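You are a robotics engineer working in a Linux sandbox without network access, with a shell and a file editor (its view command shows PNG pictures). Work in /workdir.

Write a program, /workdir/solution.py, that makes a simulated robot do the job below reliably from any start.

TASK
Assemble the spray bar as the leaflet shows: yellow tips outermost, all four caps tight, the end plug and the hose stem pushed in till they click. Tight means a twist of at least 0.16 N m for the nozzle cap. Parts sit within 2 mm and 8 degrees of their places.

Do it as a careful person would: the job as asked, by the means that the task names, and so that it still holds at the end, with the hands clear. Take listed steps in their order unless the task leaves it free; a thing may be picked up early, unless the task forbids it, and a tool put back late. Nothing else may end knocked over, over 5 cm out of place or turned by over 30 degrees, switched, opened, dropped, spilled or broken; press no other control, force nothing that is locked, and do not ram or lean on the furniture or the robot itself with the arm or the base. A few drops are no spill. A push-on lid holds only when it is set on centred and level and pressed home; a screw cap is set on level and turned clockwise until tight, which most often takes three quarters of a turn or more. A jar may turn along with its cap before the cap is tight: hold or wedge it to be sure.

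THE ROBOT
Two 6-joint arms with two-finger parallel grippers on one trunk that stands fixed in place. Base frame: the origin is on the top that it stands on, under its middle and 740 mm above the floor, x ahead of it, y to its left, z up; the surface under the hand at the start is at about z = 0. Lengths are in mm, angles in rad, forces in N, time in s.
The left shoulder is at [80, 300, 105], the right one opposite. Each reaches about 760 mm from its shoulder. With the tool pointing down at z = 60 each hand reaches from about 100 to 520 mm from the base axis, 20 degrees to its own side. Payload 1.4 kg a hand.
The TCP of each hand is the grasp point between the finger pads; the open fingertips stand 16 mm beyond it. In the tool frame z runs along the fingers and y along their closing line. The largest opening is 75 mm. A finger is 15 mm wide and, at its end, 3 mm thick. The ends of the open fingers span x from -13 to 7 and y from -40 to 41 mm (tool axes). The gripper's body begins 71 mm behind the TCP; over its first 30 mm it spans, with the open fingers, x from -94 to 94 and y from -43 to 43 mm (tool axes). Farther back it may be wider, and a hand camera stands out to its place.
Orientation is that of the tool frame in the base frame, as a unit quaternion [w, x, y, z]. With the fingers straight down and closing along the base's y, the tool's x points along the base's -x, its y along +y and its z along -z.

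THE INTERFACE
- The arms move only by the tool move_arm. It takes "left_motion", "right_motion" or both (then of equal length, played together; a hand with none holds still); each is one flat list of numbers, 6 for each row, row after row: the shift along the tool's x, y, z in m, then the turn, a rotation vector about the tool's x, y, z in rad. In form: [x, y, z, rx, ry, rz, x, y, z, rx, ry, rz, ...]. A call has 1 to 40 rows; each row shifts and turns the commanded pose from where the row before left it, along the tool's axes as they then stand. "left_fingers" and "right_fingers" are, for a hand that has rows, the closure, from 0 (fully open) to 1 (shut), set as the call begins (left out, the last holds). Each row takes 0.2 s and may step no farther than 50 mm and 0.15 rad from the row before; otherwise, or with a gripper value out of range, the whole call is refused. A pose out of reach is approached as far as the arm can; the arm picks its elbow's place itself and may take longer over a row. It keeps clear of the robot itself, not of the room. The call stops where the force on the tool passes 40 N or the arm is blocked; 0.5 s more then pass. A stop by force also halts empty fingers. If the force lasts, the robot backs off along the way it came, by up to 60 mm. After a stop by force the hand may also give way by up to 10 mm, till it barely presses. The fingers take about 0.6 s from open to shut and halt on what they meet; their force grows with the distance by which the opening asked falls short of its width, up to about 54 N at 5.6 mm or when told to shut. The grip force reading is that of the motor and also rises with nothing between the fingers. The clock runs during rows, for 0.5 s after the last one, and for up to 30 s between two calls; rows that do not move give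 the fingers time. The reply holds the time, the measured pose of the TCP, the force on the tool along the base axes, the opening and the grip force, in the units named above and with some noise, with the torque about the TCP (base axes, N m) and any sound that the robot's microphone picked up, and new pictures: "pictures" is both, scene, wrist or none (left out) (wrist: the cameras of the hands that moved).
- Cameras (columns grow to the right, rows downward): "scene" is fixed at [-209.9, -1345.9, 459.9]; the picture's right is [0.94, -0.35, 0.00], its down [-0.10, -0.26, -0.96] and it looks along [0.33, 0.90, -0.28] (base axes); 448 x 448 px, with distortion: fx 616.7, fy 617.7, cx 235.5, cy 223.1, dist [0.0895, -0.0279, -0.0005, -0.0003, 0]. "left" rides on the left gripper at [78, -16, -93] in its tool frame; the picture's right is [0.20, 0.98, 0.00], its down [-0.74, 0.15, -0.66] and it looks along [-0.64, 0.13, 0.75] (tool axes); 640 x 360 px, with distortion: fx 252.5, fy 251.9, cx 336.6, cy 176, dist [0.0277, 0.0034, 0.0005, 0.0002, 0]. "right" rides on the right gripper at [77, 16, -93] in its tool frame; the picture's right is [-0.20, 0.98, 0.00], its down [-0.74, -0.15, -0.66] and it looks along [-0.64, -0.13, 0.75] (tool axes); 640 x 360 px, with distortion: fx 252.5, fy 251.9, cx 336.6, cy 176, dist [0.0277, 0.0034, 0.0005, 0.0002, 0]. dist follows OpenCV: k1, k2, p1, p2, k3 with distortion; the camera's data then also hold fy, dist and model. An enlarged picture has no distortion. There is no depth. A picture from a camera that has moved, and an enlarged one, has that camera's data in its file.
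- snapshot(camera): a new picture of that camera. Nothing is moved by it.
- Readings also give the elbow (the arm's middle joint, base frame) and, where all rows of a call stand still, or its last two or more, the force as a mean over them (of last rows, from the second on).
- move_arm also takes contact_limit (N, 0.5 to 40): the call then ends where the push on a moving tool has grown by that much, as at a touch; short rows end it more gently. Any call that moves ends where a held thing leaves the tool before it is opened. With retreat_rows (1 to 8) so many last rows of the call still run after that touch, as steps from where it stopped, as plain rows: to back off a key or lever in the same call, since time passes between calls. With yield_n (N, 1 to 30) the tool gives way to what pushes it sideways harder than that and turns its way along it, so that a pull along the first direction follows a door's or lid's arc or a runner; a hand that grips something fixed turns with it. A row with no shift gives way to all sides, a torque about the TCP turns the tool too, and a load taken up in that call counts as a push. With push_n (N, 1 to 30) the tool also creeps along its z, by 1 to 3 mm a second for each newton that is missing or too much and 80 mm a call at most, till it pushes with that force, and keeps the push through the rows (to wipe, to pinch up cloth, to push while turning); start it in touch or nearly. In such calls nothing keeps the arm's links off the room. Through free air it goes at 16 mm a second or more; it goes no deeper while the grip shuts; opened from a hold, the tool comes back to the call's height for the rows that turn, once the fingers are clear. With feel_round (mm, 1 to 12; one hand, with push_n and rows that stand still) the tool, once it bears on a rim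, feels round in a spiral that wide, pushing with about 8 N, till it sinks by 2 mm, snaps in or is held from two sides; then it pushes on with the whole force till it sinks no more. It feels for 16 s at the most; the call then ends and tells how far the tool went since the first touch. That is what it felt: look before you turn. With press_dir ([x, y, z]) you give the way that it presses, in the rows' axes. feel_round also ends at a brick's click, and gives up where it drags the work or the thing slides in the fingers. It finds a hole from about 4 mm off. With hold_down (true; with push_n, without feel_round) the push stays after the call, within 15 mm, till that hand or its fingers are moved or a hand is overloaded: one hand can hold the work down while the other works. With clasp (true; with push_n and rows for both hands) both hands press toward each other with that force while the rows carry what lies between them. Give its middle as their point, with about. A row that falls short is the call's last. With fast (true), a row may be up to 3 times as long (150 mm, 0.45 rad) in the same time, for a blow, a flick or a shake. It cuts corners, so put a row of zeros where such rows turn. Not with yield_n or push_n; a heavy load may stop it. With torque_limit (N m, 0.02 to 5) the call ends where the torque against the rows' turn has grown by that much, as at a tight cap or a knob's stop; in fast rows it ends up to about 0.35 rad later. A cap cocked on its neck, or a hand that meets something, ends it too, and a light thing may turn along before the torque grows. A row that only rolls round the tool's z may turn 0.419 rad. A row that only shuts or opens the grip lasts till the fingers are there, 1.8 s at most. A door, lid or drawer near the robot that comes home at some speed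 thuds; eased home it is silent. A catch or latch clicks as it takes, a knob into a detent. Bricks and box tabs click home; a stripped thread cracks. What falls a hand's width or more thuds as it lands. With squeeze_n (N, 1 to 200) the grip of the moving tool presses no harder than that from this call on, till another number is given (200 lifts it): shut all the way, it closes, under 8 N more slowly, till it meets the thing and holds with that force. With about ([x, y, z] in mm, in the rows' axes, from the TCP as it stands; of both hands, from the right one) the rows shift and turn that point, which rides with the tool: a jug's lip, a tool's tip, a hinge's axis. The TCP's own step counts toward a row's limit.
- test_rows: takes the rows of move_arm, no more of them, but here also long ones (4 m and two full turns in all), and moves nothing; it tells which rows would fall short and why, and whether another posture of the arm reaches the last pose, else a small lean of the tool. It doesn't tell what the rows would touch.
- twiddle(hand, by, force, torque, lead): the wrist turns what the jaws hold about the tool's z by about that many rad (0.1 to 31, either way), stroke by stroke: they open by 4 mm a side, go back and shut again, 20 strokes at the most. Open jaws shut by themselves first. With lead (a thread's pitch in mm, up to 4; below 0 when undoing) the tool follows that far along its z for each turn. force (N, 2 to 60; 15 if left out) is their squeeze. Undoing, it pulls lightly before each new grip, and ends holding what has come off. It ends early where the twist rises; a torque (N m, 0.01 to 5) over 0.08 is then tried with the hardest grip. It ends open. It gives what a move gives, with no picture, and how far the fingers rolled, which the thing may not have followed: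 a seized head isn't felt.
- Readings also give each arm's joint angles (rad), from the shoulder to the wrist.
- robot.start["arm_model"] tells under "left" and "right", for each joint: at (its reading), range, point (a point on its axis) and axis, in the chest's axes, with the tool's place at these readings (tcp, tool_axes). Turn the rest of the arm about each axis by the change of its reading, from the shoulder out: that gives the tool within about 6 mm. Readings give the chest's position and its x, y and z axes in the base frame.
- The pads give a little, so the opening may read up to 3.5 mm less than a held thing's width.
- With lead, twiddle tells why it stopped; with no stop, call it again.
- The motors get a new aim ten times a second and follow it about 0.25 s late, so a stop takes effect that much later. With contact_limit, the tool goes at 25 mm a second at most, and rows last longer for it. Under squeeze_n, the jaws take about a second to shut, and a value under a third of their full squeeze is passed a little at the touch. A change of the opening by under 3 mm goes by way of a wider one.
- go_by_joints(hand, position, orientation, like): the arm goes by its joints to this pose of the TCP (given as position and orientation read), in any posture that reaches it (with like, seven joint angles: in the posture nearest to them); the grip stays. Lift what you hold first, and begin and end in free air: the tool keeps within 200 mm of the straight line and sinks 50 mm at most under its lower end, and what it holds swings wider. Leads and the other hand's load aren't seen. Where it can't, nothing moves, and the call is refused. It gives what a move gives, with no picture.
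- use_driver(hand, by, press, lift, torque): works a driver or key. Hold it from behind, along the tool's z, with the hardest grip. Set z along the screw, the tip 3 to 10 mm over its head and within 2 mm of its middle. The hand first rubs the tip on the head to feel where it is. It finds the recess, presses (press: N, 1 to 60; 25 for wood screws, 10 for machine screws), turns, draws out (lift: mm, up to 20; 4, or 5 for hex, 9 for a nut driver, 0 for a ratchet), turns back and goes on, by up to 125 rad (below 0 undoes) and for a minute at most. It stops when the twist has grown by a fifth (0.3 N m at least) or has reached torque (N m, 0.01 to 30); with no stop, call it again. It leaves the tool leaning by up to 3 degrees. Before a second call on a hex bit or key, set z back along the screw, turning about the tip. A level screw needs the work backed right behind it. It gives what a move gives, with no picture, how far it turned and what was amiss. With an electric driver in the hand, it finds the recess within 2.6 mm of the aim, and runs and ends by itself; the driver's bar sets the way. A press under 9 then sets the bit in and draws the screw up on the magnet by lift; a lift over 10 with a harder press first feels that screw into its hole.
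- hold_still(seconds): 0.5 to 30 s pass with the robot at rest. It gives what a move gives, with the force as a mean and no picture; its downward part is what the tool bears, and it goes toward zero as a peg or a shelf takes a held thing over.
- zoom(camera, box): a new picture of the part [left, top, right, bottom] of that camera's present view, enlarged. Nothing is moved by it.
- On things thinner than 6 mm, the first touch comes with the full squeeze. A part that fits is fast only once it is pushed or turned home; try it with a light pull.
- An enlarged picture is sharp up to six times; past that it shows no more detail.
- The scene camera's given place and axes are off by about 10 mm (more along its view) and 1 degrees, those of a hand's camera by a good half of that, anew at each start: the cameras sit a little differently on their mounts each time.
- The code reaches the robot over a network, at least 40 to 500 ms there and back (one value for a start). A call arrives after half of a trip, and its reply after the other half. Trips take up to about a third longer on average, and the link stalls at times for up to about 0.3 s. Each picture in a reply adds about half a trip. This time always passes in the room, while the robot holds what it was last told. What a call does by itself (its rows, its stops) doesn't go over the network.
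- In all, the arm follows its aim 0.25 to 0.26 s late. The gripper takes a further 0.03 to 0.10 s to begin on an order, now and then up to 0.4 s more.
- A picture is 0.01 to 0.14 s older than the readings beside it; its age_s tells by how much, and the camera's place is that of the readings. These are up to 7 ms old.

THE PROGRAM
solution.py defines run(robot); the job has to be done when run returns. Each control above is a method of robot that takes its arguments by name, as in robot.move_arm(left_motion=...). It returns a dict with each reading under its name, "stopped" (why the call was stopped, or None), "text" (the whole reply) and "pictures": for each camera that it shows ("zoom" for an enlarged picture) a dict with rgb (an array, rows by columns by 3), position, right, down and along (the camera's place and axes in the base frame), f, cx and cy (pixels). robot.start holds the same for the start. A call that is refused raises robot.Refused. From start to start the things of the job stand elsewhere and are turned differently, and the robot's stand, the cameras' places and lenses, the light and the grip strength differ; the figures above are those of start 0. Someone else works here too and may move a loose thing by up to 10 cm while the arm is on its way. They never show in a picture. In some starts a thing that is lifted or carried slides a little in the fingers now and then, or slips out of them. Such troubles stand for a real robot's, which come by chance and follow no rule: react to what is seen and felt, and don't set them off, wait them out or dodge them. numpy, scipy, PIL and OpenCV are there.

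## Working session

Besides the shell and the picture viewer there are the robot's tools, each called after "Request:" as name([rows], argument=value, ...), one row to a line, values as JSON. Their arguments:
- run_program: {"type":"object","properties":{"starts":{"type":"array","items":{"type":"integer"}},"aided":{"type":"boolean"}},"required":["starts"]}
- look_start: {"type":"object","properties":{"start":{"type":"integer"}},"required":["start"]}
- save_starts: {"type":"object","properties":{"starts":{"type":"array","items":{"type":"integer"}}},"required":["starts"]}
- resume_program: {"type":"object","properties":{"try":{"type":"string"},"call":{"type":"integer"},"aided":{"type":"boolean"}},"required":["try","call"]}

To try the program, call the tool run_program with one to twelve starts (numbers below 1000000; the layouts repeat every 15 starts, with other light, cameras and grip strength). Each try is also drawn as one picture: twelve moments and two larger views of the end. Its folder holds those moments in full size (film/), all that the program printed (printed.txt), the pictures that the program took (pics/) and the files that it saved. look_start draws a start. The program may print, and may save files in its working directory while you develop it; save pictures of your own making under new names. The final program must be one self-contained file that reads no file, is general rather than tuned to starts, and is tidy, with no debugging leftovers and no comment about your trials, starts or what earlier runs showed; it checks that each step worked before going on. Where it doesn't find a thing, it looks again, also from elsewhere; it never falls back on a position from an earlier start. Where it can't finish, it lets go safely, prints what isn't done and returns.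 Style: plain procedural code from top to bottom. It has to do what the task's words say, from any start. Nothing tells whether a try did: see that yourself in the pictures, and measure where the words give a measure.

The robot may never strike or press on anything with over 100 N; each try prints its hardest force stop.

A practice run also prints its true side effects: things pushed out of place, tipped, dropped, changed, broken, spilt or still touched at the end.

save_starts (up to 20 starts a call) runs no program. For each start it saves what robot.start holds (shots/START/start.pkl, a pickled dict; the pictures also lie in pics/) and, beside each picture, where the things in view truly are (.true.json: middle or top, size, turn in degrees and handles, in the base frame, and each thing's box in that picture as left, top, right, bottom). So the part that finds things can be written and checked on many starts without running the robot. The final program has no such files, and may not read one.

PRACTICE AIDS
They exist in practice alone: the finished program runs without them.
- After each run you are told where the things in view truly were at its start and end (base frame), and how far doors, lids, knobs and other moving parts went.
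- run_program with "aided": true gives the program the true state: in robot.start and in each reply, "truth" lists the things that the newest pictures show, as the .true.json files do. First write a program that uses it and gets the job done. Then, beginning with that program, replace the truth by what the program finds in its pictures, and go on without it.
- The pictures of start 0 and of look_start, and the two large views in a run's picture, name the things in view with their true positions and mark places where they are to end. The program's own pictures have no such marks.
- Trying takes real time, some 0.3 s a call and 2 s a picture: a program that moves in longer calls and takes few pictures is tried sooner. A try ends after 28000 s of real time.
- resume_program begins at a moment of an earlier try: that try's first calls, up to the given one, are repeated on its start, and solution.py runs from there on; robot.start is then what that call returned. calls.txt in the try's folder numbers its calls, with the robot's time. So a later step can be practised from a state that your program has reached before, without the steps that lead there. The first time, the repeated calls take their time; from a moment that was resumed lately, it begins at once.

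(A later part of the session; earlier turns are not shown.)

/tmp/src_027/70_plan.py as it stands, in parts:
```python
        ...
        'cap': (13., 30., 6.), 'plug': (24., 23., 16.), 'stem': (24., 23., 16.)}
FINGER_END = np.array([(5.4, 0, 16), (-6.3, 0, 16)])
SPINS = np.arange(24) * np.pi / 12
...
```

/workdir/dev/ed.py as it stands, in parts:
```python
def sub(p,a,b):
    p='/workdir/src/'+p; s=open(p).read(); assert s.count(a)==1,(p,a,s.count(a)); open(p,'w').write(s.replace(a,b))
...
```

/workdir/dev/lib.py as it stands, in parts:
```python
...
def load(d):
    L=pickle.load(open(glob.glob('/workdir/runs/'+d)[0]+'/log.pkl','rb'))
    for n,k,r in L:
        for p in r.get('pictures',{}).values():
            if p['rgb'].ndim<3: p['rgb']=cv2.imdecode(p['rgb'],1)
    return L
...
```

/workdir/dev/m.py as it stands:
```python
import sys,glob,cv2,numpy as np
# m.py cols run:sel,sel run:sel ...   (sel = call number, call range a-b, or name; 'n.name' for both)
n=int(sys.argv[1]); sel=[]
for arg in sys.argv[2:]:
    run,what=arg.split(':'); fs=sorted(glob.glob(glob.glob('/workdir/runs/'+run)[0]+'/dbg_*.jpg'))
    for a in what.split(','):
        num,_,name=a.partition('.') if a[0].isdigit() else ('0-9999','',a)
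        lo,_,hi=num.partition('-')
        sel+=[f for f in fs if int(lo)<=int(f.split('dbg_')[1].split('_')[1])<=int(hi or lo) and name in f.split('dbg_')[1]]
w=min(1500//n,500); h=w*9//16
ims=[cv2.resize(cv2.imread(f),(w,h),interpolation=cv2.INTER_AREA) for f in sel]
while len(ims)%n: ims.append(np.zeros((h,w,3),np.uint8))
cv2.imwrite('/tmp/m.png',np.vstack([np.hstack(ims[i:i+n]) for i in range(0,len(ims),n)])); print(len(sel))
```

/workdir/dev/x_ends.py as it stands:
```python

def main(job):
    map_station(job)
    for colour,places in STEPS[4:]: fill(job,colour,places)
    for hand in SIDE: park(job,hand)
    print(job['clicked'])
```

```bash
cd /workdir; for s in 42 37 22 21; do echo == $s; grep -E "PLAN (orange|blue)|press|pop|snap|seated|NOT SEAT|stopped|laid|aside|MISS|LOST" runs/030_start$s/notes.txt | cut -c1-130; done; for s in 41 43 48 49; do echo $s $(grep -c press runs/030_start$s/notes.txt) $(grep -c pop runs/030_start$s/notes.txt); done
```

```text
== 42
20 PLAN orange [349.5 334.9   9. ] [1. 0. 0.] False 0.0
23 PLAN orange [359.5 319.3   9.1] [ 0.3  1.  -0. ] (2.4, 'left', 3.14, -1.43, 'orange', array([350.3, 286.4,  40. ])) 0.6
39   aside [ 1.7 -0.   3. ] gap 20.8 askew 0.1 facing 0.84
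41   aside [-0.5  0.  -0.5] gap 4.9 askew 0.3 facing 0.82
43   press 4 [  0.3 -18.1   0. ] [-1.2 -0.5 -0. ] [0.0, 3.1, -1.0]
44    >> ['heard: snap']
44   press 7 [  0.5 -19.6  -0.3] [-0.8 -0.6 -0.1] [1.6, 8.4, 0.0]
45   press 2.5 [  0.4 -19.3  -0.1] [ 0.  -0.5 -0.1] [1.6, 3.3, -1.0]
48   seated True [-0.2 -1.1 -0.5] [('d plug', [340, 310, 40], 90)]
48 PLAN blue [296.  -68.8  10.1] [1. 0. 0.] False 0.0
52 PLAN blue [311.6 -44.1  10. ] [ 0.4 -0.9 -0. ] (3.3, 'right', 3.4, -1.42, 'blue', array([347.7, -20.4,  40. ])) 1.4
66   aside [ 3.1 -0.   5.1] gap 17.2 askew 1.4 facing 0.83
68   aside [-0.9  0.  -1. ] gap 5.1 askew 0.4 facing 0.81
70   aside [-0.2  0.   0.1] gap 4.1 askew 0.4 facing 0.8
72   press 4 [ 0.8 20.7 -1.4] [ 1.2 -0.2  0.4] [0.1, -1.9, 1.4]
73   press 7 [ 0.5 22.3 -1.2] [0.6 0.3 0.1] [-0.8, -9.8, -0.9]
74   press 10 [ 0.6 23.3 -1.1] [0.1 0.4 0.1] [-0.1, -10.4, -0.3]
75   press 13 [ 0.5 24.3 -0.7] [0.1 0.4 0.1] [-0.9, -14.5, 0.5]
76   press 0 [ 0.2 -4.1 -0.3] [-0.9  0.1 -0.2] [-0.5, -0.2, 0.3]
77   press 7 [ 0.2 -1.9 -0.2] [-0.2 -0.1  0.1] [-0.7, -6.2, 0.0]
78   press 12 [ 0.1 -0.4  0.1] [-0.2 -0.2  0.1] [0.7, -11.3, -0.1]
79   press 0 [ 0.1 -3.6 -0.1] [-0.9  0.1 -0.1] [-0.9, -2.6, -1.5]
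80   press 10 [ 0.2 -0.8 -0.3] [-0.2 -0.1  0.3] [0.4, -7.4, 1.0]
81   press 17 [-0.1  1.3 -0. ] [ 0.2 -0.2  0.3] [-2.2, -18.5, -1.5]
85   aside [-1.8  0.  -4.2] gap 8.6 askew 1.0 facing 0.81
87   aside [ 2.1 -0.   1.5] gap 6.0 askew 0.8 facing 0.81
89   aside [-0.6  0.   0.3] gap 5.2 askew 0.5 facing 0.8
91   press 4 [ 1.5 21.4 -2.4] [ 1.5 -0.4  0.4] [0.2, 0.1, -0.4]
92   press 7 [ 1.2 23.1 -1.9] [0.3 0.1 0.2] [0.3, -8.0, -1.2]
93   press 10 [ 1.  24.2 -1.7] [0.2 0.  0.1] [-0.5, -10.9, -1.4]
94   press 13 [ 1.  25.1 -1.5] [0.3 0.1 0. ] [-1.6, -14.2, -0.3]
95   press 0 [ 0.2 -3.5 -0.3] [-1.4  0.  -0.3] [1.0, -2.0, -0.2]
96   press 7 [-0.  -1.9 -0.2] [-0.4 -0.6  0. ] [0.9, -5.0, 0.3]
97   press 12 [ 0.2 -0.2 -0.1] [-0.4 -0.2  0.2] [0.2, -11.3, -1.2]
98   press 0 [ 0.3 -3.8  0.1] [-1.   0.2 -0.2] [0.7, -0.5, -0.1]
99   press 10 [-0.  -0.5  0.3] [-0.1 -0.1 -0. ] [0.8, -10.0, 0.4]
100   press 17 [-0.1  1.4 -0. ] [ 0.3 -0.2  0.2] [-2.6, -19.1, -1.1]
104   aside [-2.3  0.  -2. ] gap 9.0 askew 0.5 facing 0.82
106   aside [ 1.7 -0.   2.2] gap 7.4 askew 0.8 facing 0.82
108   aside [-0.2  0.   0.9] gap 5.9 askew 0.4 facing 0.81
110   aside [ 0.7 -0.  -0.7] gap 4.5 askew 0.3 facing 0.81
112   press 4 [-0.3 11.6  0.7] [-0.   0.3 -0.5] [-1.0, -2.1, 1.7]
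113   press 7 [-0.6 22.6  1.6] [2.4 0.2 0.3] [-1.9, -7.0, 0.3]
114   press 10 [-0.7 24.4  2.2] [0.7 0.2 0. ] [-2.2, -11.7, 0.4]
115   press 13 [-0.7 25.4  2.4] [ 0.5  0.  -0.2] [-1.7, -15.2, 1.0]
116   press 0 [ 0.1 -3.7  0.1] [-0.7  0.1 -0.3] [0.4, -0.6, 0.9]
117   press 7 [ 0.2 -1.7  0.3] [-0.1  0.1 -0.2] [-0.2, -5.8, 1.1]
118   press 12 [-0.1 -0.1 -0. ] [ 0.2 -0.  -0.1] [-1.2, -12.5, -0.4]
119   press 0 [ 0.3 -3.6 -0. ] [-0.6  0.2 -0.4] [1.2, -1.2, 0.6]
120   press 10 [ 0.3 -0.8  0.5] [ 0.2  0.1 -0.2] [3.8, -5.0, 2.9]
121    >> ['heard: snap']
121   press 17 [0.2 1.4 0.4] [ 0.3 -0.   0.2] [0.8, -16.0, 1.2]
122    >> ['heard: pop']
122   press 2.5 [ 0.3 -2.5  0.3] [-0.7  0.3 -0.2] [1.0, -4.1, 0.7]
124 MISS
131 laid down [ 343.6 -121.4   12.9] [-0.5  0.9  0. ]
131 PLAN blue [ 343.6 -121.4   12.9] [-0.5  0.9  0. ] (4.1, 'right', 3.67, -1.42, 'blue', array([347.7, -20.4,  40. ])) 1.3
134 PLAN blue [ 338.  -124.3    9.4] [-0.5  0.9 -0. ] (4.1, 'right', 3.14, -1.44, 'blue', array([347.7, -20.4,  40. ])) 1.1
146   aside [-0.8  0.   1.7] gap 19.1 askew 0.8 facing 0.83
148   aside [ 2.  -0.  -0.5] gap 4.5 askew 0.1 facing 0.8
150   aside [-1.3  0.   0.6] gap 6.1 askew 0.2 facing 0.8
152   aside [ 1.1 -0.   0.1] gap 4.5 askew 0.4 facing 0.8
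154   press 4 [-0.9 19.9 -0.5] [1.  0.3 0.5] [-1.7, -3.9, -0.6]
155    >> ['heard: snap']
155   press 7 [-0.9 22.3 -0.3] [0.6 0.2 0.5] [-0.1, -7.4, 0.4]
156   press 2.5 [-0.5 21.  -0.3] [-0.3  0.5 -0. ] [-0.2, -1.8, 0.5]
159   seated True [ 1.7  2.7 -1.1] [('e stem', [340, -39, 40], 90)]
== 37
20 PLAN orange [216.4 262.   10.1] [1. 0. 0.] False 0.0
38 PLAN orange [242.6 242.9   8.5] [-0.4  0.9  0. ] (2.5, 'left', 3.14, -1.42, 'orange', array([332.9,  94.6,  40. ])) 3.2
50   aside [ 2.  -0.   1.5] gap 20.0 askew 0.5 facing 0.86
52   aside [-0.1  0.   1.3] gap 6.0 askew 0.5 facing 0.84
54   aside [-0.2  0.   1.1] gap 5.7 askew 0.5 facing 0.83
56   aside [-0.7  0.  -1.3] gap 4.0 askew 0.3 facing 0.84
58   aside [ 1.2 -0.   0.5] gap 5.8 askew 0.4 facing 0.84
60    >> ['heard: snap']
60   press 4 [ -1.7 -19.2   0.4] [-0.1  0.3 -0. ] [-0.7, 4.0, -0.5]
61   press 2.5 [ -1.8 -18.9   0.5] [-0.   0.2 -0. ] [0.8, 1.7, 1.2]
64   seated True [-0.1  0.1  0.8] [('d plug', [340, 110, 40], 90)]
64 PLAN blue [ 474.9 -275.8    9.4] [1. 0. 0.] False 0.0
68 MISS
68 LOST None
89 PLAN blue [ 515.8 -346.     9. ] [1. 0. 0.] False 0.0
92 PLAN blue [ 537.2 -319.5   11.4] [ 0.3 -1.   0. ] (4.2, 'right', 3.4, -1.42, 'blue', array([ 331.7, -212.2,   40. ])) 0.4
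110   aside [-0.3  0.   3.7] gap 15.4 askew 0.4 facing 0.81
112   aside [ 1.4 -0.  -0.5] gap 4.6 askew 0.1 facing 0.8
114   aside [ 0.8 -0.   0.6] gap 4.9 askew 0.1 facing 0.8
116   aside [-1.1  0.  -0.6] gap 5.4 askew 0.1 facing 0.8
118   press 4 [ 1.9 21.2 -0.8] [2. 0. 0.] [-0.3, -1.3, -1.8]
119   press 7 [ 1.9 23.7 -0.6] [ 1. -0. -0.] [0.4, -8.3, -1.0]
120   press 10 [ 2.3 24.8 -0.4] [ 1. -0. -0.] [-0.7, -11.6, -2.0]
121   press 13 [ 2.4 25.9 -0.4] [ 0.5 -0.2 -0. ] [-0.6, -14.0, -0.8]
122   press 0 [-0.5 -4.2  0.4] [-1.2  0.3 -0.3] [-0.1, -1.0, -0.2]
123   press 7 [-0.2 -2.2 -0. ] [0.3 0.4 0. ] [-1.3, -5.6, -1.4]
124   press 12 [ 0.2 -0.5  0. ] [0.5 0.3 0.1] [0.4, -12.5, -1.3]
125   press 0 [-0.5 -3.3  0.1] [-0.7  0.4 -0.1] [-1.4, -1.2, -1.3]
126   press 10 [-0.  -0.7  0.2] [-0.2  0.3  0.2] [-2.9, -7.8, -2.6]
127   press 17 [0.4 1.5 0.2] [0.2 0.2 0.1] [-2.6, -15.5, 0.2]
131   aside [ 4.1 -0.  -2.2] gap 7.8 askew 1.6 facing 0.83
133   aside [-1.7  0.  -0.6] gap 8.4 askew 0.6 facing 0.81
135   aside [-0.2  0.   0.2] gap 5.3 askew 0.2 facing 0.8
137   press 4 [ 1.4 13.3 -2. ] [-0.   0.3 -0.2] [0.0, -2.5, -1.1]
138   press 7 [ 1.3 23.7 -3.5] [2.4 0.2 0.4] [-0.5, -4.2, -2.4]
139   press 10 [ 1.7 25.8 -3.3] [ 1.3 -0.  -0.1] [-1.1, -10.9, -2.3]
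140   press 13 [ 1.7 26.8 -3. ] [ 0.8  0.1 -0.3] [-1.7, -14.6, -2.8]
141   press 0 [-0.4 -3.7  0.1] [-0.7  0.4 -0.4] [-1.8, -1.1, 0.6]
142   press 7 [-0.2 -2.1 -0.1] [-0.1  0.3 -0.2] [-1.5, -5.3, -0.2]
143   press 12 [ 0.2 -0.7 -0.1] [ 0.1  0.3 -0.1] [-0.9, -10.7, 0.4]
144   press 0 [-0.6 -3.1  0. ] [-0.6  0.5 -0.3] [-1.5, -0.6, -0.5]
145   press 10 [-0.2 -0.8  0.2] [-0.1  0.1 -0.2] [0.6, -8.3, 0.1]
146   press 17 [ 0.1  1.6 -0. ] [ 0.6  0.1 -0. ] [-1.1, -16.4, -0.8]
150   aside [ 3.4 -0.  -0.5] gap 17.0 askew 1.7 facing 0.84
152   aside [-2.3  0.   0.2] gap 9.4 askew 1.5 facing 0.83
154   aside [ 0.6 -0.  -0.5] gap 5.7 askew 0.2 facing 0.85
156   press 4 [ 0.2 22.3  0.2] [1.8 0.2 0. ] [-0.5, -0.7, -1.6]
157    >> ['heard: snap']
157   press 7 [-0.1 24.8  0.5] [1.2 0.1 0.3] [-1.1, -7.9, -0.2]
158   press 2.5 [ 0.1 24.   0.6] [-0.   0.1  0.2] [-0.1, -3.8, 0.0]
161   seated True [ 0.5  4.8 -1.6] [('e stem', [340, -239, 40], 90)]
== 22
20 PLAN orange [214.9 260.2   9.6] [1. 0. 0.] False 0.0
38 PLAN orange [242.6 241.9   6.9] [-0.4  0.9 -0. ] (2.5, 'left', 3.14, -1.46, 'orange', array([331.5,  93.4,  40. ])) 3.0
52   aside [ 2.  -0.   3.2] gap 17.4 askew 1.3 facing 0.82
54   aside [-0.3  0.   0.4] gap 5.5 askew 0.3 facing 0.79
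56   press 4 [  0.3 -19.9  -0.8] [-0.7  0.  -0. ] [0.5, 1.6, 0.1]
57    >> ['heard: snap']
57   press 7 [ -0.1 -22.1  -1.1] [-0.3  0.3  0.4] [-1.6, 9.0, -1.5]
58   press 2.5 [  0.1 -21.1  -1.1] [0.2 0.3 0.4] [0.9, 3.3, -0.4]
61   seated True [ 0.4 -1.6 -0.3] [('d plug', [340, 110, 40], 90)]
61 PLAN blue [ 474.  -276.1    9. ] [1. 0. 0.] False 0.0
65 PLAN blue [ 492.1 -250.9    9.9] [ 0.3 -0.9 -0. ] (4.4, 'right', 0.0, 1.47, 'blue', array([ 330.9, -213.4,   40. ])) 0.9
79   aside [-0.4  0.   0.8] gap 19.5 askew 0.1 facing -0.1
81   aside [-0.   0.   0.6] gap 5.1 askew 0.0 facing -0.23
83   press 4 [ 0.2 17.5 -0.5] [ 0.1 -0.  -0.2] [-1.6, -4.4, -0.4]
84    >> ['heard: snap']
84   press 7 [-0.  19.6  0.1] [ 0.4 -0.  -0. ] [0.5, -8.5, -0.5]
85   press 2.5 [-0.1 18.6 -0.4] [-0.3 -0.  -0.1] [-1.0, -4.4, -0.5]
88   seated True [-0.1 -0.5  0.2] [('e stem', [340, -239, 40], 90)]
== 21
20 PLAN orange [459.9 324.4  11. ] [1. 0. 0.] False 0.0
23 PLAN orange [473.7 305.8  10.8] [ 0.3  1.  -0. ] (3.4, 'left', 3.14, -1.43, 'orange', array([337.6, 196.2,  40. ])) 0.8
35   aside [ 0.5  0.  -0.3] gap 20.0 askew 0.7 facing 0.86
37   aside [-0.9 -0.   2.2] gap 5.1 askew 0.6 facing 0.83
39   aside [-0.2 -0.  -0.3] gap 4.3 askew 0.2 facing 0.83
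41   press 4 [  0.3 -16.4   0.4] [-0.7 -0.4 -0.3] [-0.8, 2.1, -1.8]
42    >> ['heard: snap']
42   press 7 [ -0.1 -18.6   0.7] [-1.   0.1  0. ] [-0.9, 7.6, -1.2]
43   press 2.5 [ -0.  -17.6   0.7] [ 0.  -0.3  0. ] [0.5, 3.4, -0.9]
46   seated True [-0.2  0.7  0.6] [('d plug', [340, 210, 40], 90)]
46 PLAN blue [ 420.5 -222.5    9.2] [1. 0. 0.] False 0.0
50 PLAN blue [ 436.4 -199.     9.2] [ 0.4 -0.9  0. ] (2.2, 'right', 3.14, -1.42, 'blue', array([ 338.3, -110.6,   40. ])) 1.0
66   aside [0.3 0.  4.5] gap 14.5 askew 1.2 facing 0.82
68   aside [-0.8 -0.  -0.2] gap 6.3 askew 0.3 facing 0.8
70   aside [-1.4 -0.  -0.2] gap 5.4 askew 0.3 facing 0.8
72   aside [1.2 0.  0.1] gap 5.0 askew 0.1 facing 0.8
74   press 4 [-0.4 21.6 -1.1] [1.1 0.7 0.1] [0.1, -2.9, 0.0]
75    >> ['heard: snap']
75   press 7 [-0.4 23.7 -1.3] [0.6 1.  0.2] [-0.8, -8.2, -0.9]
76   press 2.5 [-0.8 22.9 -1.3] [-0.   0.9  0.1] [0.8, -4.2, -0.3]
79   seated True [ 0.5  4.4 -2.5] [('e stem', [340, -139, 40], 90)]
41 6 0
43 6 0
48 9 1
49 8 1
```

```bash
cd /workdir; python dev/m.py 2 027_start42:501,503 030_start37:116,135,154 030_start42:70,152; grep -E "gripped|held" runs/030_start37/notes.txt | tail -n 12 | cut -c1-120;  grep -E "gripped|held" runs/030_start42/notes.txt | tail -n 17 | cut -c1-120; grep -B6 -A3 "pop" runs/030_start4[89]/notes.txt | grep -v -E "held|goal" | cut -c1-140
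```

```text
14
58   held [ 0.   0.1 -0.2] [-0.1  0.3  0.2] 0.9 47
106   gripped 19.2 26.2 [-0.1  0.  11.6]
110   held [-0.8  0.4 -2.4] [  0.4   0.2 -16.1] 0.87 60
112   held [-0.1  0.   0.1] [-0.1  0.1 -0. ] 0.94 63
114   held [ 0.1 -0.  -0.1] [ 0.1 -0.  -0.2] 0.96 64
116   held [0. 0. 0.] [ 0.  -0.  -0.3] 0.91 61
131   held [-0.4  0.1  0.5] [-0.1 -0.3  0. ] 0.89 57
133   held [-0.1 -0.   0.1] [-0.1  0.1  0.6] 0.89 59
135   held [-0.  0.  0.] [-0.   0.  -0.2] 0.96 65
150   held [-0.7 -0.2  2.7] [ 1.8 -3.1  0.2] 0.98 61
152   held [ 0.8  0.1 -0.7] [ 0.7 -0.6 -0.5] 1.0 60
154   held [ 0.4 -0.  -0.3] [ 0.3 -0.3 -0.1] 1.0 59
41   held [-0.2 -0.   0.2] [0.1 0.2 0.2] 0.84 46
62   gripped 19.1 29.4 [-0.2  0.  10.9]
66   held [-0.3  0.9 -1.9] [ -0.8  -0.6 -16. ] 0.87 59
68   held [-0.3 -0.   0.3] [-0.3  0.3 -0.4] 0.93 61
70   held [ 0. -0. -0.] [0.1 0.  0.4] 0.96 63
85   held [ 0.2  0.  -0.2] [ 0.3 -0.2 -0.2] 0.96 65
87   held [-0.2 -0.1  0.1] [-0.1  0.2  0.3] 0.96 61
89   held [ 0. -0.  0.] [0.1 0.  0. ] 0.96 63
104   held [ 0.1 -0.  -0. ] [ 0.2 -0.1  0.3] 0.91 58
106   held [-0.1 -0.   0. ] [-0.   0.1 -0. ] 0.96 63
108   held [-0.  0.  0.] [-0.1  0.1 -0.3] 0.91 60
110   held [-0.1 -0.   0.1] [-0.   0.1  0. ] 0.91 59
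142   gripped 21.8 28.1 [ 0.   0.  10.2]
146   held [-0.3  0.8 -0.8] [-0.6 -0.  -0.5] 0.91 71
148   held [-0.  0.  0.] [-0.   0.1 -0.3] 0.96 75
150   held [ 0.1  0.  -0.1] [-0.  -0.   1.1] 0.96 75
152   held [ 0.1  0.  -0. ] [-0.  -0.1 -0.3] 0.96 75
runs/030_start48/notes.txt-41   aside [ 0.3 -0.   0.8] gap 4.5 askew 0.3 facing 0.8
runs/030_start48/notes.txt-43   press 4 [  0.3 -18.6  -1.2] [-0.8  0.5 -0.1] [0.5, 2.4, -0.3]
runs/030_start48/notes.txt-44   press 7 [  0.3 -20.9  -1.3] [-0.6  0.7  0. ] [-2.0, 9.0, -1.0]
runs/030_start48/notes.txt-45    >> ['heard: snap']
runs/030_start48/notes.txt-45   press 10 [  0.3 -21.8  -1. ] [-0.4  0.7  0.2] [-2.0, 11.9, -1.5]
runs/030_start48/notes.txt:46    >> ['heard: pop']
runs/030_start48/notes.txt-46   press 2.5 [  0.  -19.9  -0.8] [0.5 0.8 0.2] [-0.9, 3.9, -0.2]
runs/030_start48/notes.txt-47    >> ['heard: snap']
runs/030_start48/notes.txt-47   press 13 [  0.8 -22.6  -0.9] [-0.2  0.4 -0. ] [-0.9, 11.2, -1.2]
--
runs/030_start49/notes.txt-39   aside [-0.3 -0.  -0.7] gap 4.1 askew 0.3 facing 0.8
runs/030_start49/notes.txt-41   press 4 [  0.6 -18.1   0.4] [-0.2  0.1 -0. ] [-1.5, 4.6, 0.1]
runs/030_start49/notes.txt-42    >> ['heard: snap']
runs/030_start49/notes.txt-42   press 7 [  0.6 -20.1   0.2] [-0.4  0.2 -0.3] [-0.6, 8.2, -0.4]
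runs/030_start49/notes.txt:43    >> ['heard: pop']
runs/030_start49/notes.txt-43   press 2.5 [  0.2 -19.3   0.2] [ 0.5  0.3 -0.5] [0.7, 2.8, 0.1]
runs/030_start49/notes.txt-44    >> ['heard: snap']
runs/030_start49/notes.txt-44   press 10 [  0.7 -21.2   0.1] [ 0.1  0.2 -0.4] [0.4, 8.9, 0.7]
```

View /tmp/m.png

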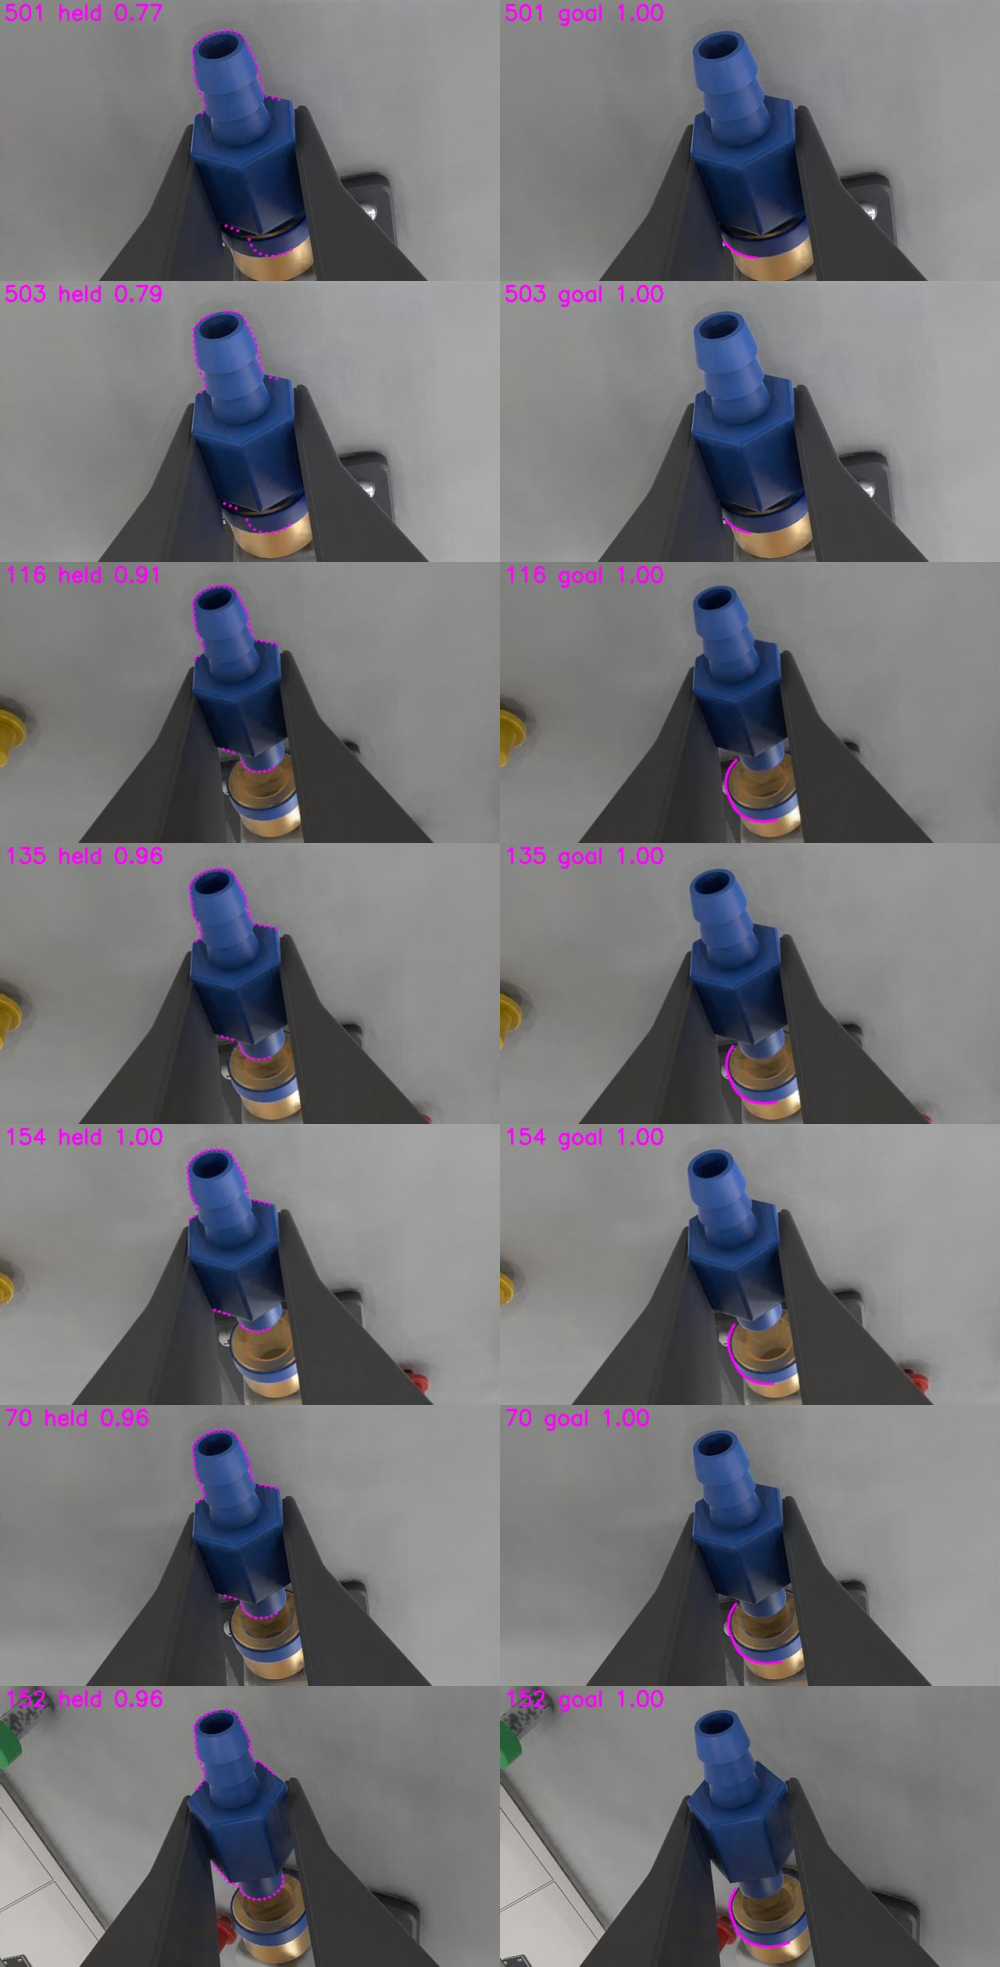

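```bash
cd /workdir; cat > /tmp/e.py <<'E'
exec(open('dev/ed.py').read())
sub('70_plan.py',"FINGER_END = np.array([(5.4, 0, 16), (-6.3, 0, 16)])","FINGER_END = np.array([(5.4, 0, 16), (-6.3, 0, 16), (-13.8, 0, 6)])")
E
python /tmp/e.py; dev/build.sh dev/x_ends.py; cat > dev/ports.py <<'E'
import pickle,numpy as np,glob,re,sys
for d in sorted(g for a in sys.argv[1:] for g in glob.glob('runs/'+a)):
    try: L=pickle.load(open(d+'/log.pkl','rb'))
    except Exception: continue
    N=open(d+'/notes.txt').read().split('\n'); col=None; last=None; out={}
    for l in N:
        m=re.match(r"(\d+) PLAN (\w+).*\(([\d.]+), '(\w+)', ([-\d.]+), ([-\d.]+)",l)
        if m: col,hand,spin,lean=m[2],m[4],m[5],float(m[6])
        if col in('orange','blue'):
            if ' gripped ' in l: w=l.split()[2]
            if ' aside ' in l: last=l
            if (' press ' in l or 'snap' in l) and col not in out:
                i=int(last.split()[0]); name={'orange':'end plug','blue':'hose stem'}[col]
                t=[t for t in L[i][2].get('truth',[]) if t['name']==name]; 
                e=[t for n,k,r in L[i:] for t in r.get('truth',[]) if t['name']==name]
                out[col]=f"{d[5:]} {col[:4]} {hand[0]} {spin} {lean} w{w} {np.array(t[0]['centre'])-e[-1]['centre'] if t else ''} {' '.join(last.split()[2:5])} |"
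            if ' press ' in l: out[col]+=' '+l.split()[2]
            for s in ('snap','pop','stopped'):
                if s in l: out[col]=out.get(col,'')+' '+s.upper()
    for v in out.values(): print(v)
    del L
E
```

```text
2170 solution.py
```

Request:
run_program(starts=[41,42,43,48,49,37,21,50], aided=true)

```text
start 41: the program ran to its end; ended at 271 s after 99 calls; force stops 0; side effects: none; picture: runs/031_start41/film.png
truly, at the start (base frame, mm): tip filter middle [272.0, 323.0, 15.0], turned 14.0 degrees; spray tip middle [146.0, 304.0, 11.0], turned 169.0 degrees; tip filter middle [39.0, 583.0, 15.0], turned 95.0 degrees; tip filter middle [270.0, 361.0, 15.0], turned -118.0 degrees; spray tip middle [164.0, 0.0, 11.0], turned -44.0 degrees; tip filter middle [291.0, 150.0, 15.0], turned -106.0 degrees; spray tip middle [255.0, 258.0, 11.0], turned -157.0 degrees; nozzle cap middle [96.0, 631.0, 11.0], turned -12.0 degrees; nozzle cap middle [347.0, 529.0, 11.0], turned -127.0 degrees; nozzle cap middle [67.0, 110.0, 11.0], turned -45.0 degrees; nozzle cap middle [450.0, 34.0, 11.0], turned -67.0 degrees; end plug middle [458.0, 631.0, 10.0], turned -116.0 degrees; hose stem middle [365.0, 76.0, 10.0], turned 146.0 degrees; clogged screen middle [410.0, -340.0, 25.0], turned -90.0 degrees; blue ring nut middle [320.0, -340.0, 9.0], turned -90.0 degrees; spray bar leaflet middle [580.0, 347.0, 133.0], turned -80.0 degrees
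truly, at the end (base frame, mm): tip filter middle [272.0, 323.0, 15.0], turned 14.0 degrees; spray tip middle [146.0, 304.0, 11.0], turned 169.0 degrees; tip filter middle [39.0, 583.0, 15.0], turned 95.0 degrees; spray tip middle [237.0, 65.0, 11.0], turned 36.0 degrees; tip filter middle [270.0, 361.0, 15.0], turned -118.0 degrees; spray tip middle [164.0, 0.0, 11.0], turned -44.0 degrees; tip filter middle [291.0, 150.0, 15.0], turned -106.0 degrees; spray tip middle [255.0, 258.0, 11.0], turned -157.0 degrees; nozzle cap middle [96.0, 631.0, 11.0], turned -12.0 degrees; nozzle cap middle [347.0, 529.0, 11.0], turned -127.0 degrees; nozzle cap middle [67.0, 110.0, 11.0], turned -45.0 degrees; nozzle cap middle [450.0, 34.0, 11.0], turned -67.0 degrees; end plug middle [340.0, 510.0, 40.0], turned 0.0 degrees; hose stem middle [340.0, 161.0, 40.0], turned 0.0 degrees; spray bar leaflet middle [580.0, 347.0, 133.0], turned -80.0 degrees
Traceback (most recent call last):
  File "solution.py", line 2146, in run
    try: main(job)
         ~~~~^^^^^
  File "solution.py", line 2168, in main
    for colour,places in STEPS[4:]: fill(job,colour,places)
                                    ~~~~^^^^^^^^^^^^^^^^^^^
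  File "solution.py", line 2085, in fill
    deliver(job, plan['hand'], part, plan['goal'])
    ~~~~~~~^^^^^^^^^^^^^^^^^^^^^^^^^^^^^^^^^^^^^^^
  File "solution.py", line 2053, in deliver
    let_go(job, hand)
    ~~~~~~^^^^^^^^^^^
  File "solution.py", line 1559, in let_go
    shift_by(job, hand, rise * UP)
    ~~~~~~~~^^^^^^^^^^^^^^^^^^^^^^
  File "solution.py", line 1476, in shift_by
    position, axes = hand_pose(job, hand)
                     ~~~~~~~~~^^^^^^^^^^^
  File "solution.py", line 606, in hand_pose
    return true_hand(hand, job['errors'][hand], joints_now(job, hand))
  File "solution.py", line 429, in true_hand
    position, axes = forward(hand, q + errors[:6] + np.r_[0, errors[SAG]] * joint_lines(hand, q)[2])
                                   ~~^~~~~~~~~~~~
TypeError: unsupported operand type(s) for +: 'NoneType' and 'float'

start 42: the program ran to its end; ended at 183 s after 73 calls; force stops 0; side effects: none; picture: runs/031_start42/film.png
truly, at the start (base frame, mm): tip filter middle [282.0, 205.0, 15.0], turned -30.0 degrees; spray tip middle [229.0, -93.0, 15.0], turned -100.0 degrees; tip filter middle [274.0, 151.0, 15.0], turned -1.0 degrees; spray tip middle [138.0, -21.0, 11.0], turned 13.0 degrees; tip filter middle [165.0, 46.0, 15.0], turned -36.0 degrees; spray tip middle [402.0, 64.0, 11.0], turned -60.0 degrees; tip filter middle [454.0, -49.0, 15.0], turned 133.0 degrees; spray tip middle [161.0, 250.0, 11.0], turned -22.0 degrees; nozzle cap middle [435.0, 326.0, 11.0], turned -106.0 degrees; nozzle cap middle [440.0, 135.0, 11.0], turned 101.0 degrees; nozzle cap middle [94.0, -115.0, 11.0], turned 40.0 degrees; nozzle cap middle [312.0, -189.0, 11.0], turned -147.0 degrees; end plug middle [355.0, 340.0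, 10.0], turned -130.0 degrees; hose stem middle [315.0, -64.0, 10.0], turned 168.0 degrees; clogged screen middle [410.0, -540.0, 25.0], turned -90.0 degrees; spray bar leaflet middle [603.0, 121.0, 133.0], turned -88.0 degrees
truly, at the end (base frame, mm): tip filter middle [282.0, 205.0, 15.0], turned -30.0 degrees; spray tip middle [229.0, -93.0, 15.0], turned -100.0 degrees; tip filter middle [274.0, 151.0, 15.0], turned -1.0 degrees; spray tip middle [138.0, -21.0, 11.0], turned 13.0 degrees; tip filter middle [165.0, 46.0, 15.0], turned -36.0 degrees; spray tip middle [402.0, 64.0, 11.0], turned -60.0 degrees; tip filter middle [454.0, -49.0, 15.0], turned 133.0 degrees; spray tip middle [161.0, 250.0, 11.0], turned -22.0 degrees; nozzle cap middle [435.0, 326.0, 11.0], turned -106.0 degrees; nozzle cap middle [440.0, 135.0, 11.0], turned 101.0 degrees; nozzle cap middle [94.0, -115.0, 11.0], turned 40.0 degrees; nozzle cap middle [312.0, -189.0, 11.0], turned -147.0 degrees; end plug middle [340.0, 310.0, 40.0], turned 180.0 degrees; hose stem middle [340.0, -39.0, 40.0], turned 180.0 degrees; clear strainer dome middle [230.0, -560.0, 29.0], turned -90.0 degrees; blue ring nut middle [320.0, -540.0, 9.0], turned -90.0 degrees
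True

start 43: the program ran to its end; ended at 183 s after 75 calls; force stops 0; side effects: none; picture: runs/031_start43/film.png
truly, at the start (base frame, mm): tip filter middle [249.0, 230.0, 15.0], turned 128.0 degrees; spray tip middle [250.0, 34.0, 11.0], turned 143.0 degrees; tip filter middle [318.0, -131.0, 21.0], turned -137.0 degrees; spray tip middle [283.0, -90.0, 11.0], turned 69.0 degrees; tip filter middle [280.0, -203.0, 15.0], turned -91.0 degrees; spray tip middle [165.0, -345.0, 11.0], turned -158.0 degrees; tip filter middle [313.0, 11.0, 15.0], turned 157.0 degrees; spray tip middle [441.0, -335.0, 11.0], turned 58.0 degrees; nozzle cap middle [320.0, 151.0, 11.0], turned 48.0 degrees; nozzle cap middle [369.0, 31.0, 11.0], turned -109.0 degrees; nozzle cap middle [278.0, -397.0, 11.0], turned -99.0 degrees; nozzle cap middle [127.0, -531.0, 11.0], turned 147.0 degrees; end plug middle [416.0, 160.0, 10.0], turned -79.0 degrees; hose stem middle [413.0, -416.0, 10.0], turned 135.0 degrees; spray bar leaflet middle [579.0, -75.0, 133.0], turned -94.0 degrees
truly, at the end (base frame, mm): tip filter middle [249.0, 230.0, 15.0], turned 128.0 degrees; spray tip middle [250.0, 34.0, 11.0], turned 143.0 degrees; tip filter middle [318.0, -131.0, 21.0], turned -137.0 degrees; spray tip middle [283.0, -90.0, 11.0], turned 69.0 degrees; tip filter middle [280.0, -203.0, 15.0], turned -91.0 degrees; spray tip middle [165.0, -345.0, 11.0], turned -158.0 degrees; tip filter middle [313.0, 11.0, 15.0], turned 157.0 degrees; spray tip middle [441.0, -335.0, 11.0], turned 58.0 degrees; nozzle cap middle [320.0, 151.0, 11.0], turned 48.0 degrees; nozzle cap middle [369.0, 31.0, 11.0], turned -109.0 degrees; nozzle cap middle [278.0, -397.0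, 11.0], turned -99.0 degrees; nozzle cap middle [127.0, -531.0, 11.0], turned 147.0 degrees; end plug middle [340.0, 10.0, 40.0], turned 180.0 degrees; hose stem middle [340.0, -339.0, 40.0], turned 1.0 degrees; clear strainer dome middle [230.0, -860.0, 29.0], turned -90.0 degrees; clogged screen middle [410.0, -840.0, 25.0], turned -90.0 degrees
True

start 48: the program ran to its end; ended at 210 s after 76 calls; force stops 0; side effects: none; picture: runs/031_start48/film.png
truly, at the start (base frame, mm): tip filter middle [307.0, 187.0, 15.0], turned -111.0 degrees; spray tip middle [155.0, 0.0, 11.0], turned 143.0 degrees; tip filter middle [366.0, 112.0, 15.0], turned -59.0 degrees; spray tip middle [277.0, -343.0, 11.0], turned 54.0 degrees; tip filter middle [434.0, -47.0, 15.0], turned -170.0 degrees; spray tip middle [417.0, -137.0, 11.0], turned -57.0 degrees; tip filter middle [7.0, 184.0, 15.0], turned 146.0 degrees; nozzle cap middle [399.0, 166.0, 11.0], turned 71.0 degrees; nozzle cap middle [149.0, 138.0, 11.0], turned 148.0 degrees; nozzle cap middle [423.0, -244.0, 11.0], turned -74.0 degrees; nozzle cap middle [282.0, -52.0, 11.0], turned -47.0 degrees; end plug middle [305.0, 105.0, 10.0], turned -119.0 degrees; hose stem middle [323.0, -269.0, 10.0], turned 178.0 degrees; spray bar leaflet middle [589.0, -100.0, 133.0], turned -90.0 degrees
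truly, at the end (base frame, mm): tip filter middle [307.0, 187.0, 15.0], turned -111.0 degrees; spray tip middle [155.0, 0.0, 11.0], turned 143.0 degrees; tip filter middle [366.0, 112.0, 15.0], turned -59.0 degrees; spray tip middle [277.0, -343.0, 11.0], turned 54.0 degrees; tip filter middle [434.0, -47.0, 15.0], turned -170.0 degrees; spray tip middle [417.0, -137.0, 11.0], turned -57.0 degrees; tip filter middle [7.0, 184.0, 15.0], turned 146.0 degrees; nozzle cap middle [399.0, 166.0, 11.0], turned 71.0 degrees; nozzle cap middle [149.0, 138.0, 11.0], turned 148.0 degrees; nozzle cap middle [423.0, -244.0, 11.0], turned -74.0 degrees; nozzle cap middle [282.0, -52.0, 11.0], turned -47.0 degrees; end plug middle [340.0, 110.0, 40.0], turned 0.0 degrees; hose stem middle [340.0, -239.0, 40.0], turned 179.0 degrees; clear strainer dome middle [230.0, -760.0, 29.0], turned -90.0 degrees; blue ring nut middle [320.0, -740.0, 9.0], turned -90.0 degrees; clogged screen middle [410.0, -740.0, 25.0], turned -90.0 degrees
True

start 49: the program ran to its end; ended at 193 s after 78 calls; force stops 0; side effects: none; picture: runs/031_start49/film.png
truly, at the start (base frame, mm): tip filter middle [31.0, 142.0, 15.0], turned 98.0 degrees; spray tip middle [305.0, -327.0, 11.0], turned -24.0 degrees; tip filter middle [182.0, 211.0, 15.0], turned -135.0 degrees; spray tip middle [377.0, -441.0, 11.0], turned -117.0 degrees; tip filter middle [457.0, -209.0, 15.0], turned 18.0 degrees; spray tip middle [449.0, -25.0, 11.0], turned -124.0 degrees; tip filter middle [81.0, -152.0, 15.0], turned 41.0 degrees; spray tip middle [404.0, -28.0, 11.0], turned -78.0 degrees; nozzle cap middle [253.0, 241.0, 11.0], turned 157.0 degrees; nozzle cap middle [103.0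, -65.0, 11.0], turned -102.0 degrees; nozzle cap middle [247.0, -432.0, 11.0], turned -81.0 degrees; nozzle cap middle [383.0, -297.0, 11.0], turned -55.0 degrees; end plug middle [382.0, 258.0, 10.0], turned -97.0 degrees; hose stem middle [434.0, -331.0, 10.0], turned 142.0 degrees; spray bar leaflet middle [595.0, -92.0, 133.0], turned -87.0 degrees
truly, at the end (base frame, mm): tip filter middle [31.0, 142.0, 15.0], turned 98.0 degrees; spray tip middle [305.0, -327.0, 11.0], turned -24.0 degrees; tip filter middle [182.0, 211.0, 15.0], turned -135.0 degrees; spray tip middle [377.0, -441.0, 11.0], turned -117.0 degrees; tip filter middle [457.0, -209.0, 15.0], turned 18.0 degrees; spray tip middle [449.0, -25.0, 11.0], turned -124.0 degrees; tip filter middle [81.0, -152.0, 15.0], turned 41.0 degrees; spray tip middle [404.0, -28.0, 11.0], turned -78.0 degrees; nozzle cap middle [253.0, 241.0, 11.0], turned 157.0 degrees; nozzle cap middle [103.0, -65.0, 11.0], turned -102.0 degrees; nozzle cap middle [247.0, -432.0, 11.0], turned -81.0 degrees; nozzle cap middle [383.0, -297.0, 11.0], turned -55.0 degrees; end plug middle [340.0, 110.0, 40.0], turned 180.0 degrees; hose stem middle [340.0, -239.0, 40.0], turned 1.0 degrees; clear strainer dome middle [230.0, -760.0, 29.0], turned -90.0 degrees; blue ring nut middle [320.0, -740.0, 9.0], turned -90.0 degrees
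True

start 37: the program ran to its end; ended at 191 s after 78 calls; force stops 0; side effects: none; picture: runs/031_start37/film.png
truly, at the start (base frame, mm): tip filter middle [463.0, -80.0, 15.0], turned -7.0 degrees; spray tip middle [430.0, -232.0, 11.0], turned 43.0 degrees; tip filter middle [274.0, -59.0, 15.0], turned -130.0 degrees; spray tip middle [248.0, 107.0, 11.0], turned 116.0 degrees; tip filter middle [127.0, -110.0, 15.0], turned -11.0 degrees; spray tip middle [293.0, -123.0, 11.0], turned -55.0 degrees; tip filter middle [122.0, 49.0, 15.0], turned -163.0 degrees; spray tip middle [61.0, -151.0, 11.0], turned 108.0 degrees; nozzle cap middle [462.0, 285.0, 11.0], turned -74.0 degrees; nozzle cap middle [163.0, -37.0, 11.0], turned 130.0 degrees; nozzle cap middle [510.0, -412.0, 11.0], turned 69.0 degrees; end plug middle [242.0, 258.0, 10.0], turned -88.0 degrees; hose stem middle [510.0, -279.0, 10.0], turned 162.0 degrees; spray bar leaflet middle [610.0, -17.0, 133.0], turned -92.0 degrees
truly, at the end (base frame, mm): tip filter middle [463.0, -80.0, 15.0], turned -7.0 degrees; spray tip middle [430.0, -232.0, 11.0], turned 43.0 degrees; tip filter middle [274.0, -59.0, 15.0], turned -130.0 degrees; spray tip middle [248.0, 107.0, 11.0], turned 116.0 degrees; tip filter middle [127.0, -110.0, 15.0], turned -11.0 degrees; spray tip middle [293.0, -123.0, 11.0], turned -55.0 degrees; tip filter middle [122.0, 49.0, 15.0], turned -163.0 degrees; spray tip middle [61.0, -151.0, 11.0], turned 108.0 degrees; nozzle cap middle [462.0, 285.0, 11.0], turned -74.0 degrees; nozzle cap middle [163.0, -37.0, 11.0], turned 130.0 degrees; nozzle cap middle [281.0, -378.0, 11.0], turned -95.0 degrees; nozzle cap middle [510.0, -412.0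, 11.0], turned 69.0 degrees; end plug middle [340.0, 110.0, 40.0], turned 180.0 degrees; hose stem middle [340.0, -239.0, 40.0], turned 0.0 degrees; clear strainer dome middle [230.0, -760.0, 29.0], turned -90.0 degrees; blue ring nut middle [320.0, -740.0, 9.0], turned -90.0 degrees
True

start 21: the program ran to its end; ended at 217 s after 90 calls; force stops 0; side effects: none; picture: runs/031_start21/film.png
truly, at the start (base frame, mm): tip filter middle [419.0, -106.0, 15.0], turned 148.0 degrees; spray tip middle [204.0, -364.0, 11.0], turned 69.0 degrees; tip filter middle [150.0, 107.0, 15.0], turned 124.0 degrees; spray tip middle [406.0, 121.0, 11.0], turned -1.0 degrees; tip filter middle [460.0, 37.0, 15.0], turned -18.0 degrees; spray tip middle [277.0, -23.0, 11.0], turned -126.0 degrees; tip filter middle [111.0, 33.0, 15.0], turned 120.0 degrees; spray tip middle [128.0, -116.0, 11.0], turned -129.0 degrees; nozzle cap middle [418.0, 232.0, 11.0], turned -88.0 degrees; nozzle cap middle [37.0, 161.0, 11.0], turned -170.0 degrees; nozzle cap middle [271.0, -237.0, 11.0], turned -6.0 degrees; nozzle cap middle [126.0, -47.0, 11.0], turned -26.0 degrees; end plug middle [480.0, 319.0, 10.0], turned -128.0 degrees; hose stem middle [449.0, -228.0, 10.0], turned 169.0 degrees; spray bar leaflet middle [595.0, 68.0, 133.0], turned -91.0 degrees; clogged screen middle [410.0, -640.0, 25.0], turned -90.0 degrees
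truly, at the end (base frame, mm): tip filter middle [419.0, -106.0, 15.0], turned 148.0 degrees; tip filter middle [150.0, 107.0, 15.0], turned 124.0 degrees; spray tip middle [406.0, 121.0, 11.0], turned -1.0 degrees; tip filter middle [460.0, 37.0, 15.0], turned -18.0 degrees; spray tip middle [277.0, -23.0, 11.0], turned -126.0 degrees; tip filter middle [111.0, 33.0, 15.0], turned 120.0 degrees; spray tip middle [128.0, -116.0, 11.0], turned -129.0 degrees; nozzle cap middle [418.0, 232.0, 11.0], turned -88.0 degrees; nozzle cap middle [37.0, 161.0, 11.0], turned -170.0 degrees; nozzle cap middle [271.0, -237.0, 11.0], turned -6.0 degrees; nozzle cap middle [126.0, -47.0, 11.0], turned -26.0 degrees; end plug middle [340.0, 210.0, 40.0], turned 180.0 degrees; hose stem middle [340.0, -139.0, 40.0], turned 179.0 degrees; clear strainer dome middle [230.0, -660.0, 29.0], turned -90.0 degrees; blue ring nut middle [320.0, -640.0, 9.0], turned -90.0 degrees; clogged screen middle [410.0, -640.0, 25.0], turned -90.0 degrees
True

start 50: the program ran to its end; ended at 310 s after 100 calls; force stops 0; side effects: none; picture: runs/031_start50/film.png
truly, at the start (base frame, mm): tip filter middle [283.0, -178.0, 15.0], turned 16.0 degrees; spray tip middle [466.0, -374.0, 11.0], turned 168.0 degrees; tip filter middle [301.0, 173.0, 15.0], turned -90.0 degrees; spray tip middle [188.0, -450.0, 11.0], turned 45.0 degrees; tip filter middle [142.0, 15.0, 15.0], turned -43.0 degrees; spray tip middle [75.0, -456.0, 11.0], turned 68.0 degrees; tip filter middle [160.0, -29.0, 15.0], turned 101.0 degrees; spray tip middle [421.0, -500.0, 11.0], turned -72.0 degrees; nozzle cap middle [234.0, 248.0, 11.0], turned -126.0 degrees; nozzle cap middle [452.0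, -49.0, 11.0], turned 178.0 degrees; nozzle cap middle [379.0, -430.0, 11.0], turned -93.0 degrees; nozzle cap middle [440.0, -126.0, 11.0], turned 109.0 degrees; end plug middle [464.0, 121.0, 10.0], turned -116.0 degrees; hose stem middle [290.0, -477.0, 10.0], turned 118.0 degrees; spray bar leaflet middle [606.0, -246.0, 133.0], turned -88.0 degrees
truly, at the end (base frame, mm): tip filter middle [283.0, -178.0, 15.0], turned 16.0 degrees; spray tip middle [466.0, -374.0, 11.0], turned 168.0 degrees; tip filter middle [301.0, 173.0, 15.0], turned -90.0 degrees; tip filter middle [142.0, 15.0, 15.0], turned -43.0 degrees; spray tip middle [75.0, -456.0, 11.0], turned 68.0 degrees; tip filter middle [160.0, -29.0, 15.0], turned 101.0 degrees; spray tip middle [421.0, -500.0, 11.0], turned -72.0 degrees; nozzle cap middle [234.0, 248.0, 11.0], turned -126.0 degrees; nozzle cap middle [452.0, -49.0, 11.0], turned 178.0 degrees; nozzle cap middle [379.0, -430.0, 11.0], turned -93.0 degrees; nozzle cap middle [440.0, -126.0, 11.0], turned 109.0 degrees; end plug middle [340.0, 10.0, 40.0], turned 180.0 degrees; hose stem middle [340.0, -339.0, 40.0], turned 179.0 degrees; clear strainer dome middle [230.0, -860.0, 29.0], turned -90.0 degrees; clogged screen middle [410.0, -840.0, 25.0], turned -90.0 degrees
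True
```

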